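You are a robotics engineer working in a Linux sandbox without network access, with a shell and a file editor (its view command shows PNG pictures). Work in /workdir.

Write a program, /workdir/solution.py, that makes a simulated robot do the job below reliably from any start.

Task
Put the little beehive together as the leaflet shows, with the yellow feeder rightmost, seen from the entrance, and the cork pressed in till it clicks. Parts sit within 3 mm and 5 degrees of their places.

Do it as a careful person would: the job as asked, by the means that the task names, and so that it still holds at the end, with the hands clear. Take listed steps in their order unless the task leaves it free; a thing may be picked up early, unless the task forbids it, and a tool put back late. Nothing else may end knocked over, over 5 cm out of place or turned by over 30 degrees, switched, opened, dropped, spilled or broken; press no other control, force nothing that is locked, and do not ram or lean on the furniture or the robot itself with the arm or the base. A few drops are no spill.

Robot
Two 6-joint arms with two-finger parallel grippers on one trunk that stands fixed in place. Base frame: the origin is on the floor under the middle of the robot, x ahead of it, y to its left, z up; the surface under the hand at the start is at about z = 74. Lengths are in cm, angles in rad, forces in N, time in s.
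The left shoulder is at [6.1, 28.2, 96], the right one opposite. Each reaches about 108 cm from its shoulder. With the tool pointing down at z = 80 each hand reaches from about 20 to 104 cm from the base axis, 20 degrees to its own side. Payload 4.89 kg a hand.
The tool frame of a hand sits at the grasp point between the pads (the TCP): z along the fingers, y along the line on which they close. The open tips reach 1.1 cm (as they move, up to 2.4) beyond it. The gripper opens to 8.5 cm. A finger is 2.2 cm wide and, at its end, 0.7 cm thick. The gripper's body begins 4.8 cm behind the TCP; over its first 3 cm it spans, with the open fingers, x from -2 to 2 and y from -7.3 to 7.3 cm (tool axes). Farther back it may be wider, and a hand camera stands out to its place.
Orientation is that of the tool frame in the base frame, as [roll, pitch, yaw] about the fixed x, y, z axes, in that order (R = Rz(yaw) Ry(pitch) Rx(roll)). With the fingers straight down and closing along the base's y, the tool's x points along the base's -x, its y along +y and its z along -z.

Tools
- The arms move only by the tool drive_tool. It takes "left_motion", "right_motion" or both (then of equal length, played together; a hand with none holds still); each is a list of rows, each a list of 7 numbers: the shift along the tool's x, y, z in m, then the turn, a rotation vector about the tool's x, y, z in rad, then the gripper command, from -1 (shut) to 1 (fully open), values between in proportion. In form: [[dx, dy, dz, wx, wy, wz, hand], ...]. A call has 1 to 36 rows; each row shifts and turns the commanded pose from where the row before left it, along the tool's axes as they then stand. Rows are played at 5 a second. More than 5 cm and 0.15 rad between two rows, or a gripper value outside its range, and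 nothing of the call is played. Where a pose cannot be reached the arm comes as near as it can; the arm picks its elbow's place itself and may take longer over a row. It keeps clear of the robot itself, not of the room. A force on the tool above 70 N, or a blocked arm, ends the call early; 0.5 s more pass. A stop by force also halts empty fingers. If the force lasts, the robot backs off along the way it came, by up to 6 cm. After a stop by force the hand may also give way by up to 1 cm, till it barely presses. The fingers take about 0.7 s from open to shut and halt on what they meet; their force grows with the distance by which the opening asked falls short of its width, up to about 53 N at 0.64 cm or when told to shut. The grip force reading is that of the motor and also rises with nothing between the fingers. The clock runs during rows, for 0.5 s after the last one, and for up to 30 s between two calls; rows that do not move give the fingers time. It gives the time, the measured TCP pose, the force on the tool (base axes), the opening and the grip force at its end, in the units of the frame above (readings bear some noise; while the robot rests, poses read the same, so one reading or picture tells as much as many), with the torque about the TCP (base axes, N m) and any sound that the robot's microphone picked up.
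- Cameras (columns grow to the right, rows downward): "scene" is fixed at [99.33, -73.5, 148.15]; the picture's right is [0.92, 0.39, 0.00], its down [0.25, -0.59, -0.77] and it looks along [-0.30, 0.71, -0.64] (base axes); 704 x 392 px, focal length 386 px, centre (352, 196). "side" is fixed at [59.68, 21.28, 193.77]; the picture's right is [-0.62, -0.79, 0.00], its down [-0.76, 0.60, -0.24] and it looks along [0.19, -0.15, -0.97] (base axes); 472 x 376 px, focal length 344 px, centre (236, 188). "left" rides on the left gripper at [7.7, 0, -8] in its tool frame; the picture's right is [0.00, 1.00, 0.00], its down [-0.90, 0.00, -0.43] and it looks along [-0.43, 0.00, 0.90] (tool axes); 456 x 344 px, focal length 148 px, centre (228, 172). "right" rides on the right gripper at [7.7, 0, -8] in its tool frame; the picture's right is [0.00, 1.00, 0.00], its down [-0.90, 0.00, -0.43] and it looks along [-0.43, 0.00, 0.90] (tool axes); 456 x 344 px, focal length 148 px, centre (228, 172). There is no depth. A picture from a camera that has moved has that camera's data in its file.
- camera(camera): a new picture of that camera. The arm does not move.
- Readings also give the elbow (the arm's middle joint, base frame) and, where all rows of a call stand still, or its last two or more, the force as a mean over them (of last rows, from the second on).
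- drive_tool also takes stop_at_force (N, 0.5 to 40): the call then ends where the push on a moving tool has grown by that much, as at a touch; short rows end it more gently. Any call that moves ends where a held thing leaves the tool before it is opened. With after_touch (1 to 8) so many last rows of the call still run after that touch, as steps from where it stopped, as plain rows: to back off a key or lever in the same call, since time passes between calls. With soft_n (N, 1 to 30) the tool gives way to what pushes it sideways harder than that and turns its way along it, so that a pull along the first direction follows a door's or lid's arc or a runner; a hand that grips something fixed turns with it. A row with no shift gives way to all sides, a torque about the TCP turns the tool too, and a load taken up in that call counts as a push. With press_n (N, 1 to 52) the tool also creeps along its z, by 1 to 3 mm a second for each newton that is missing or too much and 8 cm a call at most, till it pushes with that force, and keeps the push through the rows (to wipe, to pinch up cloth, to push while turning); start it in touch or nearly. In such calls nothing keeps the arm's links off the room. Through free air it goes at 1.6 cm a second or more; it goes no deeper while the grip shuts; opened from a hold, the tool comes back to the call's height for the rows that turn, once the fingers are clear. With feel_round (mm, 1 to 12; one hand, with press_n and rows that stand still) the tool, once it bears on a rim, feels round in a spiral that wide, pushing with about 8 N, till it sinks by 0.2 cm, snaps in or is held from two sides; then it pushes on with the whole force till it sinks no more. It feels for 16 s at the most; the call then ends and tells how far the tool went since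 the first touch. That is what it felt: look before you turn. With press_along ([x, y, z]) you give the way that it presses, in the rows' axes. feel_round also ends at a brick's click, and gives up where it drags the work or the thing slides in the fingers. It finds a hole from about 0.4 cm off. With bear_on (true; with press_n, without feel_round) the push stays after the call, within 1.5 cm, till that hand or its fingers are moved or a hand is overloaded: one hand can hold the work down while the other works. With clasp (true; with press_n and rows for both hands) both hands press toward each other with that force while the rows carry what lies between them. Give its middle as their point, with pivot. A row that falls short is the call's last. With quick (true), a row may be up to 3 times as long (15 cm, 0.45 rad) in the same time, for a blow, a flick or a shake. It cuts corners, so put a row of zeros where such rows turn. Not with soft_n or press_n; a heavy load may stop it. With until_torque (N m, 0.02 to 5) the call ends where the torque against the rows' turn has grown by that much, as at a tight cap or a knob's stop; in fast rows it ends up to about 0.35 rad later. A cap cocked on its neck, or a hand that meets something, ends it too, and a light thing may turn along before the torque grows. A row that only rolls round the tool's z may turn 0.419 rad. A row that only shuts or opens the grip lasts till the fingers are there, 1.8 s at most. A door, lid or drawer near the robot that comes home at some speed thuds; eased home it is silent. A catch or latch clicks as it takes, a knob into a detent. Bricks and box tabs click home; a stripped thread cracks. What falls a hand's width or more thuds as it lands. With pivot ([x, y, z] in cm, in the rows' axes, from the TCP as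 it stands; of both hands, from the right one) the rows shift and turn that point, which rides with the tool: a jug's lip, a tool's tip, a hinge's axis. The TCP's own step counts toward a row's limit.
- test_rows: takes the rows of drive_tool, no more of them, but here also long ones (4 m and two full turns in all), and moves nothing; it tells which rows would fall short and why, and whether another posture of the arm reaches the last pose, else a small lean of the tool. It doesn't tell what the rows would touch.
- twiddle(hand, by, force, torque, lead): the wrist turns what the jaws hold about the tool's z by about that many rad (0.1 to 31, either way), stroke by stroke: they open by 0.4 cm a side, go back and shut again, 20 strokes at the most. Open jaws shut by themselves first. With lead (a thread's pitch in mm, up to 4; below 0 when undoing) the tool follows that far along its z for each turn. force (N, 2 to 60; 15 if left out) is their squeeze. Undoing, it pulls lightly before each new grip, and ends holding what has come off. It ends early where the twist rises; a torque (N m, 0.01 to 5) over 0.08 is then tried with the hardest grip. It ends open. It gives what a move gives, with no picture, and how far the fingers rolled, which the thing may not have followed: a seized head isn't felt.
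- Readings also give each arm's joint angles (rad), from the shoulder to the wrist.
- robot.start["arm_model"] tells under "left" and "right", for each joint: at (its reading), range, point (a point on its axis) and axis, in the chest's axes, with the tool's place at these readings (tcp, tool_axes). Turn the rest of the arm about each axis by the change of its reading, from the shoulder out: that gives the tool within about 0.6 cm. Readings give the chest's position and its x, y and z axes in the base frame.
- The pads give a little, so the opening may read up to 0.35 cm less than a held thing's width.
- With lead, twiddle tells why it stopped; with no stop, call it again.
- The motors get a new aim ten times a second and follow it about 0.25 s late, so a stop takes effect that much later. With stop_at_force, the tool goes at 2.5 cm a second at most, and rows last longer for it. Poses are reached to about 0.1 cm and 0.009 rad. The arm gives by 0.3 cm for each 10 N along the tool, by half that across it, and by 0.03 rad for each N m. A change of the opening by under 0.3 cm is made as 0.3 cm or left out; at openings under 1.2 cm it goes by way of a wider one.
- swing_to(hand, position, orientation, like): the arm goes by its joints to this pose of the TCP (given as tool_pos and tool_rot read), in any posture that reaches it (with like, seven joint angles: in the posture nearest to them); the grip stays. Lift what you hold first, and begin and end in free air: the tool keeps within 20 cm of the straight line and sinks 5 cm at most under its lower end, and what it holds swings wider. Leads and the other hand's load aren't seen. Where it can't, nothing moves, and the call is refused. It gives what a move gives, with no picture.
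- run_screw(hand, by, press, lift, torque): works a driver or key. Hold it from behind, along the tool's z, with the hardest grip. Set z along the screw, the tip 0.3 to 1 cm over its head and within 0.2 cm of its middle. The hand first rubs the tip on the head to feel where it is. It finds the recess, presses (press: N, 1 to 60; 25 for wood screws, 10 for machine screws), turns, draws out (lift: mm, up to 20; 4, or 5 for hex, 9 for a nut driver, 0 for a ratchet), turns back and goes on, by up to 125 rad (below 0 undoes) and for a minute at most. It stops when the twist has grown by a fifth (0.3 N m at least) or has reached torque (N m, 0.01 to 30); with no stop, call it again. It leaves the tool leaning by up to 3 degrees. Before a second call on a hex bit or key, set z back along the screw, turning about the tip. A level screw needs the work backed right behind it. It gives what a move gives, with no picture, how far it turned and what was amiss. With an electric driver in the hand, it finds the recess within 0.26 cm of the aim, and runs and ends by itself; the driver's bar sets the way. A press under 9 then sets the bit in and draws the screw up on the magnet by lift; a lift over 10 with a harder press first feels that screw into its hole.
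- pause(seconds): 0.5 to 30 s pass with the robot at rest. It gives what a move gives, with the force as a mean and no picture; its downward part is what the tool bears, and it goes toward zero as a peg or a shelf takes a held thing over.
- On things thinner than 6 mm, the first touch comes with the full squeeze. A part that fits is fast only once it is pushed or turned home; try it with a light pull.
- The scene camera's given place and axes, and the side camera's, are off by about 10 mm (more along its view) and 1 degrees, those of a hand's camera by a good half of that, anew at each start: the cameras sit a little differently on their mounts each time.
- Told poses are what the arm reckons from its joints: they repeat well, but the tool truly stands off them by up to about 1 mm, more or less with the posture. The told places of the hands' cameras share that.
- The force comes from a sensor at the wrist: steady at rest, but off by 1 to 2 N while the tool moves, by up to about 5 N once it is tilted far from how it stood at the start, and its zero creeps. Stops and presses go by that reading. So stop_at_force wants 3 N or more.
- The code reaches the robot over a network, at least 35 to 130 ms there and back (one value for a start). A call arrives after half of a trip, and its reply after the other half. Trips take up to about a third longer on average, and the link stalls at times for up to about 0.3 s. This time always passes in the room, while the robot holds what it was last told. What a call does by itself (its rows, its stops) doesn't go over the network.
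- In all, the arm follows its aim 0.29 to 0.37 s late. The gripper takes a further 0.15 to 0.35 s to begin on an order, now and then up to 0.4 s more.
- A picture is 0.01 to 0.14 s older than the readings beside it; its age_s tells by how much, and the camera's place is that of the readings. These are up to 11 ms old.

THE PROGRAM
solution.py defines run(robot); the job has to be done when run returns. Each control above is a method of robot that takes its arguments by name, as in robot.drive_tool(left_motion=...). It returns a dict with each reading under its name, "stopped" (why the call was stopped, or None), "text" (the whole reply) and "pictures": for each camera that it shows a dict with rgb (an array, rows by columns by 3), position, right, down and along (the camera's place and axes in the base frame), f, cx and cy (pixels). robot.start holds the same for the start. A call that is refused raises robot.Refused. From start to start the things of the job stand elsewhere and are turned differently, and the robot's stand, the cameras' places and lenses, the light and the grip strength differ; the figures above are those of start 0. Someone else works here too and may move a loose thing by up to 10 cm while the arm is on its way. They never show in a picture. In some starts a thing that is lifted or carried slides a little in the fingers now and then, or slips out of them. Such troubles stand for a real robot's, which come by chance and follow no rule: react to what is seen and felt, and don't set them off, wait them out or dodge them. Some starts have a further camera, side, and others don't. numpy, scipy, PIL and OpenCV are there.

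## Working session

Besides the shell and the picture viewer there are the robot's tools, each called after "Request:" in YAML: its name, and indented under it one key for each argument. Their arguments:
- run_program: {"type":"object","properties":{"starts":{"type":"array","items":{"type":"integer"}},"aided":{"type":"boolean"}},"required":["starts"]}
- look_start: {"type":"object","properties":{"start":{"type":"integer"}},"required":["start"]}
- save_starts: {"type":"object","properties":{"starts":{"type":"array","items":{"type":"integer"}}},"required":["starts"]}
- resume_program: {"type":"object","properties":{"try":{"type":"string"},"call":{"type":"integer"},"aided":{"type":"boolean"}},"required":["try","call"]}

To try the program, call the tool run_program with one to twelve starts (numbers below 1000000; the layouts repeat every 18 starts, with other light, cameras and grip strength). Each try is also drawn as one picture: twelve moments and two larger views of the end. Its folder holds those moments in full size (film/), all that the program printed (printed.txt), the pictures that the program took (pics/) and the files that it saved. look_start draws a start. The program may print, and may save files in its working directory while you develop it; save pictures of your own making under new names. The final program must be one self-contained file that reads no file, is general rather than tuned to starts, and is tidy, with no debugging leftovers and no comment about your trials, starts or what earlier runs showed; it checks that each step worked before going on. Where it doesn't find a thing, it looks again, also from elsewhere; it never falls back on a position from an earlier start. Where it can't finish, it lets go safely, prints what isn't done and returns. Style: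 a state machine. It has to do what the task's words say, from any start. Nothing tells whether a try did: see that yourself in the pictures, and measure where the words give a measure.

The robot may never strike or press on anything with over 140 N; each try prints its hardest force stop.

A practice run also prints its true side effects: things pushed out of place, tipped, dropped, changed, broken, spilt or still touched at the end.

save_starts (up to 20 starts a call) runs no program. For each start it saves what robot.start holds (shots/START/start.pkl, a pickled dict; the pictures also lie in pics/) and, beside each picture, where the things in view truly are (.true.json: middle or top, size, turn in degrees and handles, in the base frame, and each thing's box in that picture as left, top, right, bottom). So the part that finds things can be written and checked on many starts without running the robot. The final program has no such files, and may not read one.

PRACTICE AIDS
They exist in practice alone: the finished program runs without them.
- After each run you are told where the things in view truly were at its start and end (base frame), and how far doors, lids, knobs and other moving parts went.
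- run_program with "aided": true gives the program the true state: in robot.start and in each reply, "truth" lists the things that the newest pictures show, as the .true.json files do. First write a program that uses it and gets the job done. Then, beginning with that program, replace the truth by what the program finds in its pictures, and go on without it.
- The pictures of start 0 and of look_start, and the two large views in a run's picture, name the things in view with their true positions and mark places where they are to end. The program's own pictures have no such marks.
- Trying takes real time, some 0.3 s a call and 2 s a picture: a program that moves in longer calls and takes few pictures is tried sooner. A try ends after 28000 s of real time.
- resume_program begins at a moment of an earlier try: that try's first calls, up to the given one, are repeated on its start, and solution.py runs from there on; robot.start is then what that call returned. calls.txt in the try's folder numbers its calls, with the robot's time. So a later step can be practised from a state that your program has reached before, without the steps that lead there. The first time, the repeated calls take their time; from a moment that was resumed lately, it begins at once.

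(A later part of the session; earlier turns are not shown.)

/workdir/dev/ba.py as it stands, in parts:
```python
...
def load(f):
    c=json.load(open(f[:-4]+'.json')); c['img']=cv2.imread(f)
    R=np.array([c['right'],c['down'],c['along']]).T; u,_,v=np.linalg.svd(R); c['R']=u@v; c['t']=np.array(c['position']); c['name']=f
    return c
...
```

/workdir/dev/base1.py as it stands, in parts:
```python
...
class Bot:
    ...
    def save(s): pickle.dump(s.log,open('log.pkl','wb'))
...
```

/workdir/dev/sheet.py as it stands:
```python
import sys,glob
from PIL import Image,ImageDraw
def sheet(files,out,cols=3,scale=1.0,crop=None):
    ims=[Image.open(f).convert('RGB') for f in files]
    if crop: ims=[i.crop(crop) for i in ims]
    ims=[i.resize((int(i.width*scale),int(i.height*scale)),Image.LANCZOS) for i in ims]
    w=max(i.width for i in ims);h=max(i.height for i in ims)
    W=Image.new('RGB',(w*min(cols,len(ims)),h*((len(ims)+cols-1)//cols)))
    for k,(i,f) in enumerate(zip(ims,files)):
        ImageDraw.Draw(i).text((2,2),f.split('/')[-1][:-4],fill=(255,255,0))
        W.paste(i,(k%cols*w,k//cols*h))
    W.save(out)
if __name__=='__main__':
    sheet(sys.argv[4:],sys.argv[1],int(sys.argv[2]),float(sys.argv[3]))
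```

View /workdir/dev/a.png

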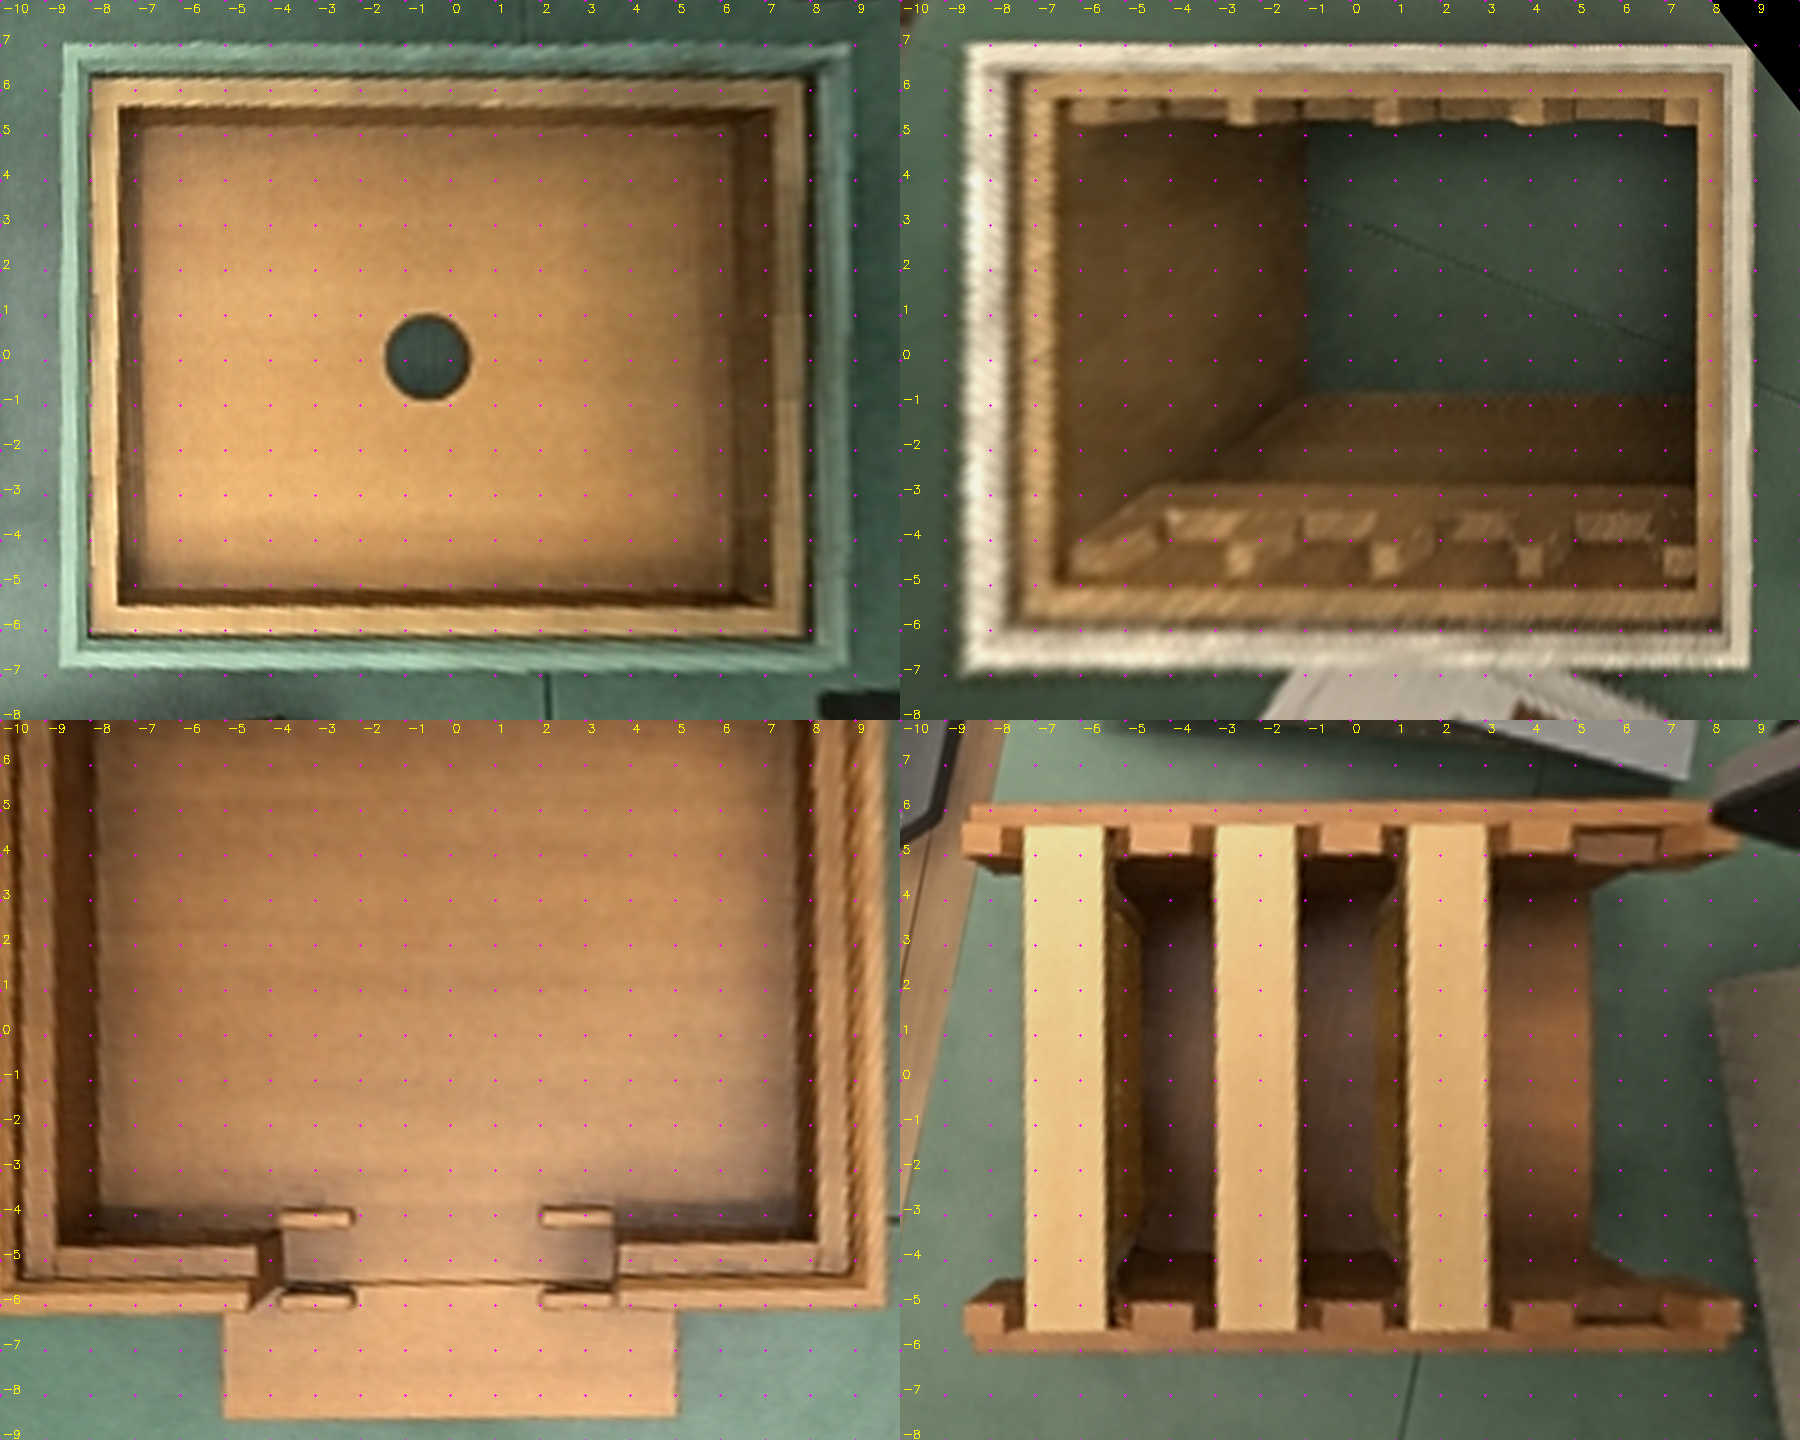

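```bash
cd /workdir; ls runs/005_start0; cat > dev/logs.py <<'E'
import pickle,glob,os
def pics(run):
    log=pickle.load(open(glob.glob(f'{run}/**/log.pkl',recursive=True)[0],'rb'))
    files=sorted(f for f in glob.glob(f'{run}/pics/*.png') if not os.path.basename(f).startswith('000'))
    cams=[l for l in log if l['name']=='camera']
    assert len(files)==len(cams),(len(files),len(cams))
    for f,l in zip(files,cams): l['file']=f
    return cams
E
python3 - <<'E'
import sys; sys.path.insert(0,'dev')
from logs import *; from sheet import sheet
c=pics('runs/005_start0')
print([(l['n'],l['file'].split('/')[-1][:-4],l['tag']) for l in c])
f=[l['file'] for l in c if 'shown' in l['tag']]
sheet(f[2:14],'dev/a.png',4,1.05)
E
```

```text
calls.txt
film
film.png
log.pkl
pics
printed.txt
solution.py
[(6, '007_left', 'w8.5'), (11, '013_left', 'w6'), (16, '019_left', 'w4'), (21, '025_left', 'w2'), (26, '031_left', 'w0'), (30, '036_left', 'slot'), (32, '038_left', 'slot'), (36, '043_right', 'sbox'), (38, '045_right', 'sbox'), (44, '053_left', 'excl pre'), (48, '058_left', 'excl held'), (50, '061_right', 'excl shown'), (52, '063_right', 'excl shown'), (61, '075_left', 'cover pre'), (65, '080_left', 'cover held'), (67, '082_right', 'cover shown'), (69, '084_right', 'cover shown'), (78, '096_left', 'dframe pre'), (82, '101_left', 'dframe held'), (84, '104_right', 'dframe shown'), (86, '106_right', 'dframe shown'), (95, '117_left', 'feeder pre'), (99, '122_left', 'feeder held'), (101, '124_right', 'feeder shown'), (103, '126_right', 'feeder shown'), (115, '141_right', 'sbox pre'), (119, '146_right', 'sbox held'), (121, '148_left', 'sbox shown'), (123, '150_left', 'sbox shown'), (132, '161_right', 'sframe pre'), (136, '165_right', 'sframe held'), (138, '167_left', 'sframe shown'), (140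, '170_left', 'sframe shown'), (149, '180_right', 'cork pre'), (153, '184_right', 'cork held'), (155, '186_left', 'cork shown'), (157, '189_left', 'cork shown'), (163, '195_scene', ''), (167, '199_right', 'roof pre'), (171, '203_right', 'roof held'), (173, '206_left', 'roof shown'), (175, '208_left', 'roof shown'), (177, '210_left', 'roof shown')]
```

View /workdir/dev/a.png

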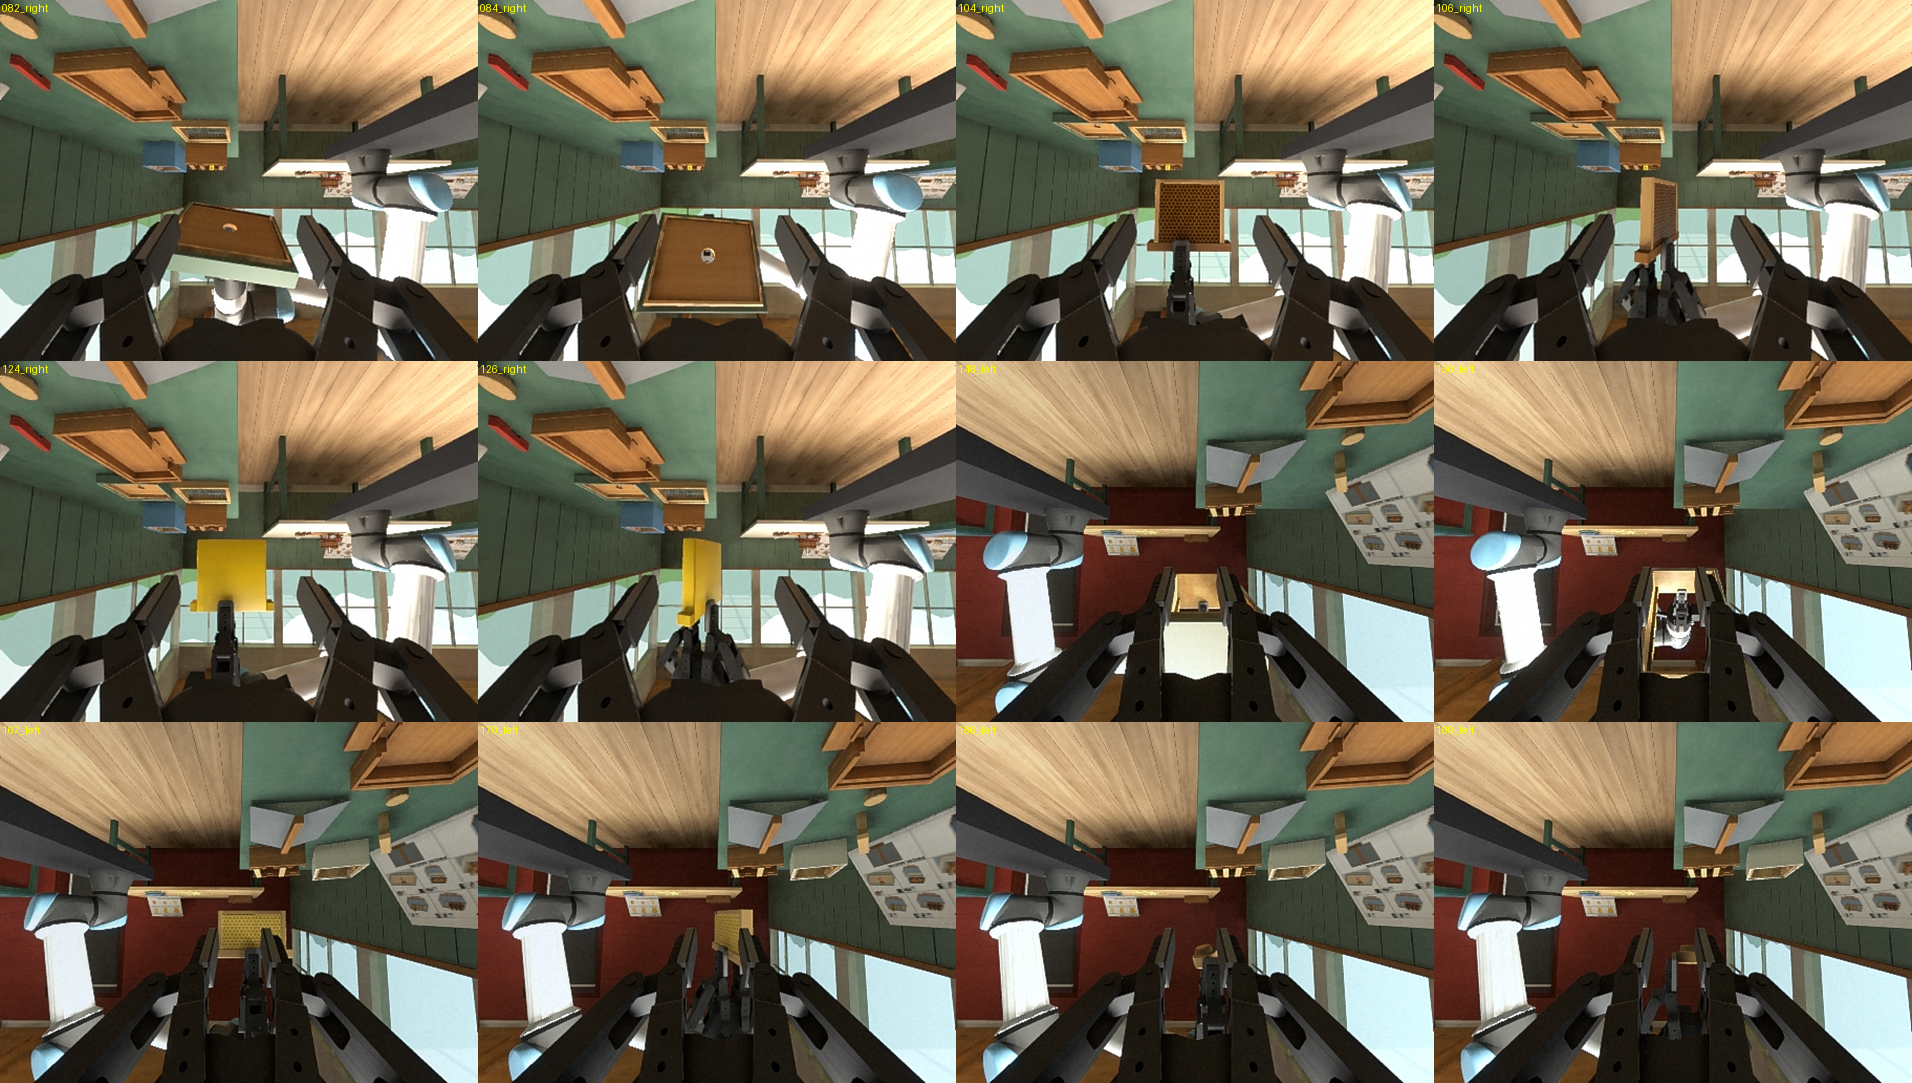

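```bash
cd /workdir; python3 - <<'E'
from PIL import Image
import numpy as np
P='runs/005_start0/pics/'
def cr(n,b,s,rot=0,g=1):
    i=Image.open(P+n+'.png').crop(b); i=i.resize((i.width*s,i.height*s),Image.BICUBIC).rotate(rot)
    return Image.fromarray((255*(np.array(i)/255.)**g).astype('u1'))
W=Image.new('RGB',(1800,1100))
W.paste(cr('082_right',(150,180,300,280),4,180,.7),(0,0))
W.paste(cr('104_right',(170,160,280,260),4,180,.7),(600,0))
W.paste(cr('186_left',(215,195,265,245),8,180,.7),(1040,0))
W.paste(cr('106_right',(170,160,260,260),4,180,.7),(1440,0))
W.paste(cr('036_left',(130,50,330,180),4),(0,400))
W.paste(cr('043_right',(90,10,390,240),3),(800,400))
W.save('dev/a.png')
import sys; sys.path.insert(0,'dev')
from sheet import sheet
sheet([P+n+'.png' for n in ('080_left','101_left','122_left','146_right','165_right','184_right','199_right','203_right')],'dev/b.png',4,1)
E
```

```text
(no output)
```

View /workdir/dev/a.png

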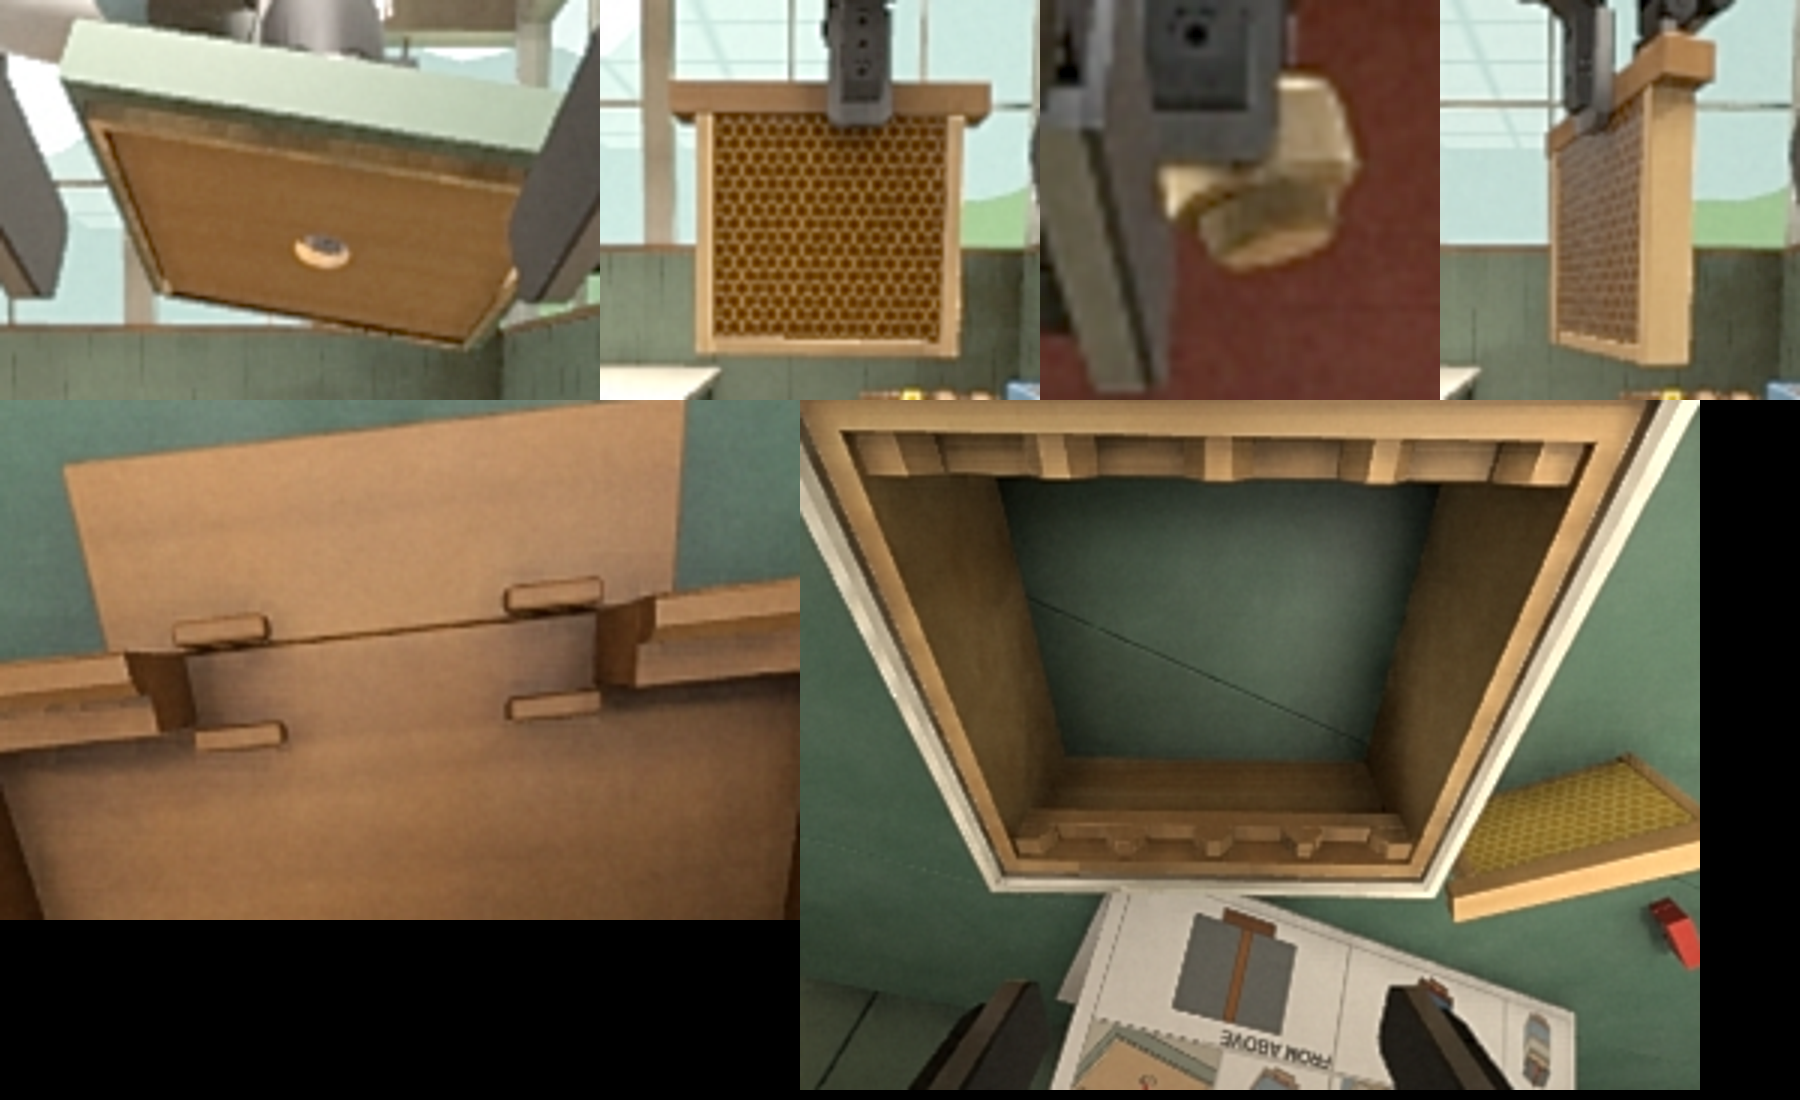

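View /workdir/dev/b.png

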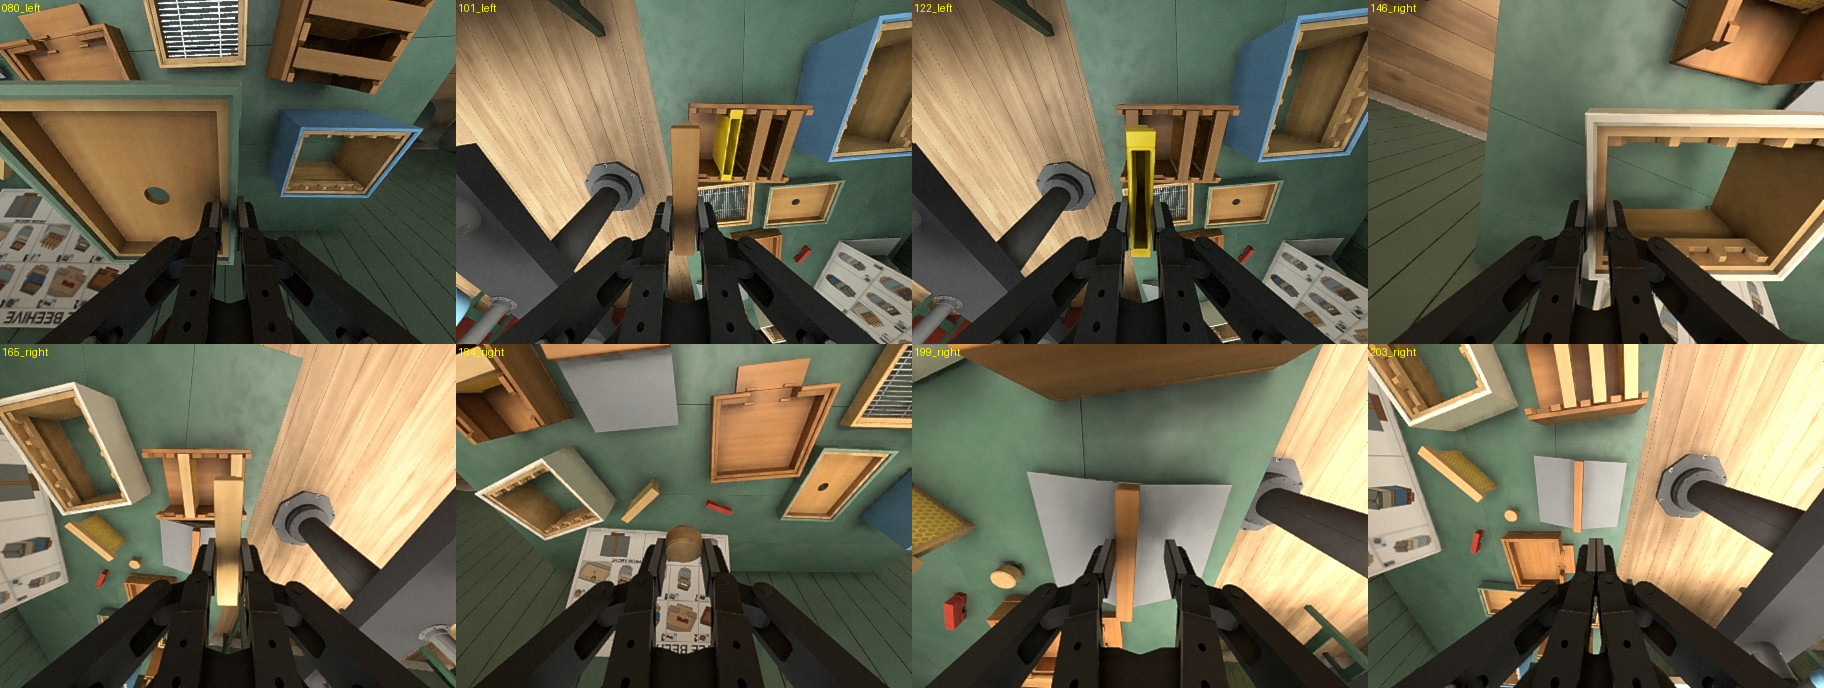

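```bash
cd /workdir
cd dev; python3 - <<'E'
from logs import *; from ba import load; from kin import *
np.set_printoptions(precision=4,suppress=True,linewidth=200)
st=pickle.load(open('../shots/0/start.pkl','rb'))
A={h:Arm(st,h) for h in('left','right')}
c=pics('../runs/005_start0')
for h in ('left','right'):
  D=[];E=[]
  for l in c:
    if l['kw']['camera']!=h: continue
    s=l['state'];cam=load(l['file']);R=Rot.from_euler('xyz',s[h+'_tool_rot']).as_matrix();p=np.array(s[h+'_tool_pos'])
    pf,Rf,_,_=A[h].fk(s[h+'_joint angles'])
    a=np.arcsin(0.431);M=np.array([[0,1,0],[-np.cos(a),0,-np.sin(a)],[-np.sin(a),0,np.cos(a)]]).T
    D.append(np.r_[R.T@(cam['t']-p),Rot.from_matrix(R.T@cam['R']@M.T).as_rotvec()]);E.append(np.r_[Rf.T@(cam['t']-pf),Rot.from_matrix(Rf.T@cam['R']@M.T).as_rotvec()])
  D=np.array(D);E=np.array(E);print(h,len(D));print('tool',D.mean(0),D.std(0));print('fk  ',E.mean(0),E.std(0)); print(D[:6])
log=pickle.load(open('../runs/005_start0/log.pkl','rb'))
for l in log[1:40:3]: print(l['state']['right_tool_pos'],l['state']['right_tool_rot'],l['state']['right_wrist_force'],l['state']['right_torque'],l['state']['chest position'])
print(set(k for l in log for k in l['state']))
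print([l['state']['text'] for l in log if l['state']['stopped'] and 'held thing' in l['state']['stopped']][0][:300])
print([l['state']['text'] for l in log if l['n']==118][0][-700:])
E
```

```text
left 24
tool [ 7.7327  0.0079 -7.9905 -0.0006  0.0004  0.0017] [0.0219 0.0254 0.025  0.0006 0.0012 0.0005]
fk   [ 7.7288  0.0193 -7.9802 -0.0005  0.0002  0.0009] [0.048  0.0425 0.0452 0.0008 0.0012 0.0008]
[[ 7.704   0.0378 -7.9754 -0.0008  0.0001  0.0023]
 [ 7.724   0.0778 -7.9754 -0.0004  0.0002  0.0023]
 [ 7.7358  0.016  -7.9462 -0.0008 -0.0008  0.0024]
 [ 7.704   0.0384 -7.9754 -0.0013 -0.0002  0.0024]
 [ 7.714   0.0484 -7.9855 -0.0013  0.      0.0022]
 [ 7.739   0.0156 -7.9998 -0.0019 -0.0018  0.0021]]
right 18
tool [ 7.6927  0.0085 -7.9156  0.0009 -0.0008  0.0006] [0.0367 0.0246 0.0176 0.0016 0.0005 0.0012]
fk   [ 7.6764 -0.0133 -7.9001  0.0009 -0.0011  0.0009] [0.0685 0.0494 0.0424 0.0013 0.0009 0.0009]
[[ 7.6695  0.0362 -7.9413 -0.0007 -0.0009  0.0019]
 [ 7.7357  0.0302 -7.936  -0.0013 -0.0002  0.0015]
 [ 7.7286  0.0034 -7.9179  0.0024 -0.0011 -0.0007]
 [ 7.7286 -0.0045 -7.9179  0.0011 -0.001  -0.0009]
 [ 7.72    0.0035 -7.923   0.0022 -0.001  -0.0007]
 [ 7.7315 -0.0124 -7.9016  0.0001 -0.002  -0.0009]]
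[61.54, -21.35, 107.8] [-3.142, -0.002, 3.14] [0.3, -0.3, 0.5] [0.03, 0.05, 0.0] [-0.02, -0.0, 96.01]
[61.55, -21.36, 107.8] [-3.142, -0.002, 3.138] [0.1, -0.3, 0.5] [0.04, 0.01, 0.0] [-0.01, -0.0, 96.01]
[61.54, -21.36, 107.81] [-3.142, -0.002, 3.14] [0.1, -0.2, 0.8] [0.03, 0.02, -0.01] [-0.02, -0.0, 96.01]
[61.55, -21.36, 107.8] [-3.142, -0.002, 3.14] [0.4, 0.0, 0.0] [0.01, 0.07, 0.0] [-0.01, -0.0, 96.01]
[61.54, -21.36, 107.8] [-3.142, -0.002, 3.14] [0.2, 0.0, 0.1] [0.0, 0.03, -0.01] [-0.02, -0.0, 96.01]
[61.54, -21.36, 107.8] [-3.142, -0.002, 3.14] [0.2, 0.0, 0.3] [0.0, 0.05, 0.01] [-0.02, -0.0, 96.01]
[61.54, -21.36, 107.8] [-3.142, -0.002, 3.14] [0.2, -0.1, 0.2] [0.02, 0.03, 0.0] [-0.02, -0.0, 96.01]
[61.54, -21.36, 107.81] [-3.142, -0.002, 3.14] [0.3, 0.0, 0.4] [0.0, 0.05, 0.01] [-0.02, -0.0, 96.01]
[61.55, -21.36, 107.8] [-3.142, -0.002, 3.14] [0.2, -0.2, 0.5] [0.03, 0.05, -0.01] [-0.01, -0.0, 96.01]
[61.54, -21.38, 107.81] [-3.142, -0.002, 3.138] [0.0, 0.0, 0.4] [0.02, 0.03, 0.0] [-0.02, -0.0, 96.01]
[61.54, -21.36, 107.8] [-3.142, -0.002, 3.14] [0.3, -0.2, 0.4] [0.04, 0.06, 0.01] [-0.02, -0.0, 96.01]
[98.38, -30.1, 89.85] [-3.138, 0.353, -2.757] [-0.2, -0.4, -0.3] [0.09, -0.04, 0.03] [-0.02, -0.0, 96.01]
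[96.43, -31.85, 89.64] [3.14, 0.525, 2.969] [0.0, 0.3, -0.4] [-0.02, -0.05, 0.02] [-0.02, -0.0, 96.01]
{'left_torque', 'right_tool_pos', 'stopped in row 2 (left hand)', 'time_s', 'left_tool_rot', 'left_tool_pos', 'chest axes', 'stopped in row 3 (left hand)', 'left_mean force', 'stopped in row 3 (right hand)', 'truth', 'right_torque', 'stopped in row 5 (right hand)', 'right_elbow', 'stopped in row 12 (left hand)', "right joints allow a turn about the tool's z of", 'text', 'left_width', 'left_wrist_force', 'right_width', 'chest position', 'right hand out of reach, approached as far as the arm can', 'stopped', 'stopped in row 10 (left hand)', 'right_joint angles', 'right_wrist_force', 'left_grasp_force', 'stopped in row 4 (right hand)', "left joints allow a turn about the tool's z of", 'left_elbow', 'stopped in row 8 (left hand)', 'right_mean force', 'right_tool_rot', 'left_joint angles', 'right_grasp_force'}
time_s: 271.9
left_tool_pos: [60.11, 12.02, 99.92]
left_tool_rot: [-3.135, 1.049, 1.581]
left_wrist_force: [1.4, 0.5, -1.8]
left_torque: [-0.29, 0.03, -0.25]
left_width: 3.48
left_grasp_force: 0.1
left_joint angles: [-0.082, 0.283, 0.0, 1.93, 2.077, 0.529, -1.724]
left_elbow: [17.82, 42.32, 136.8]
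r
oint angles: [-0.082, 0.281, 0.0, 1.93, 2.075, 0.529, -1.724]
left_elbow: [17.82, 42.31, 136.79]
right_tool_pos: [97.24, -39.17, 87.96]
right_tool_rot: [-3.138, 0.007, -2.754]
right_wrist_force: [0.3, 0.1, -2.0]
right_torque: [-0.16, 0.0, -0.01]
right_width: 1.21
right_grasp_force: 52.6
right_joint angles: [-0.117, 1.363, 0.0, 0.021, 1.391, 1.569, -0.503]
right_elbow: [47.4, -46.12, 104.8]
right hand out of reach, approached as far as the arm can: row 1 (row 1: joint 3 at its end (1 is at the shoulder); short by 1.3 cm and 0.0 rad)
right joints allow a turn about the tool's z of: [3.491, -2.443]
chest position: [-0.0, 0.0, 96.0]
chest axes: [[1.0, 0.0, 0.0], [0.0, 1.0, 0.0], [0.0, 0.0, 1.0]]
```

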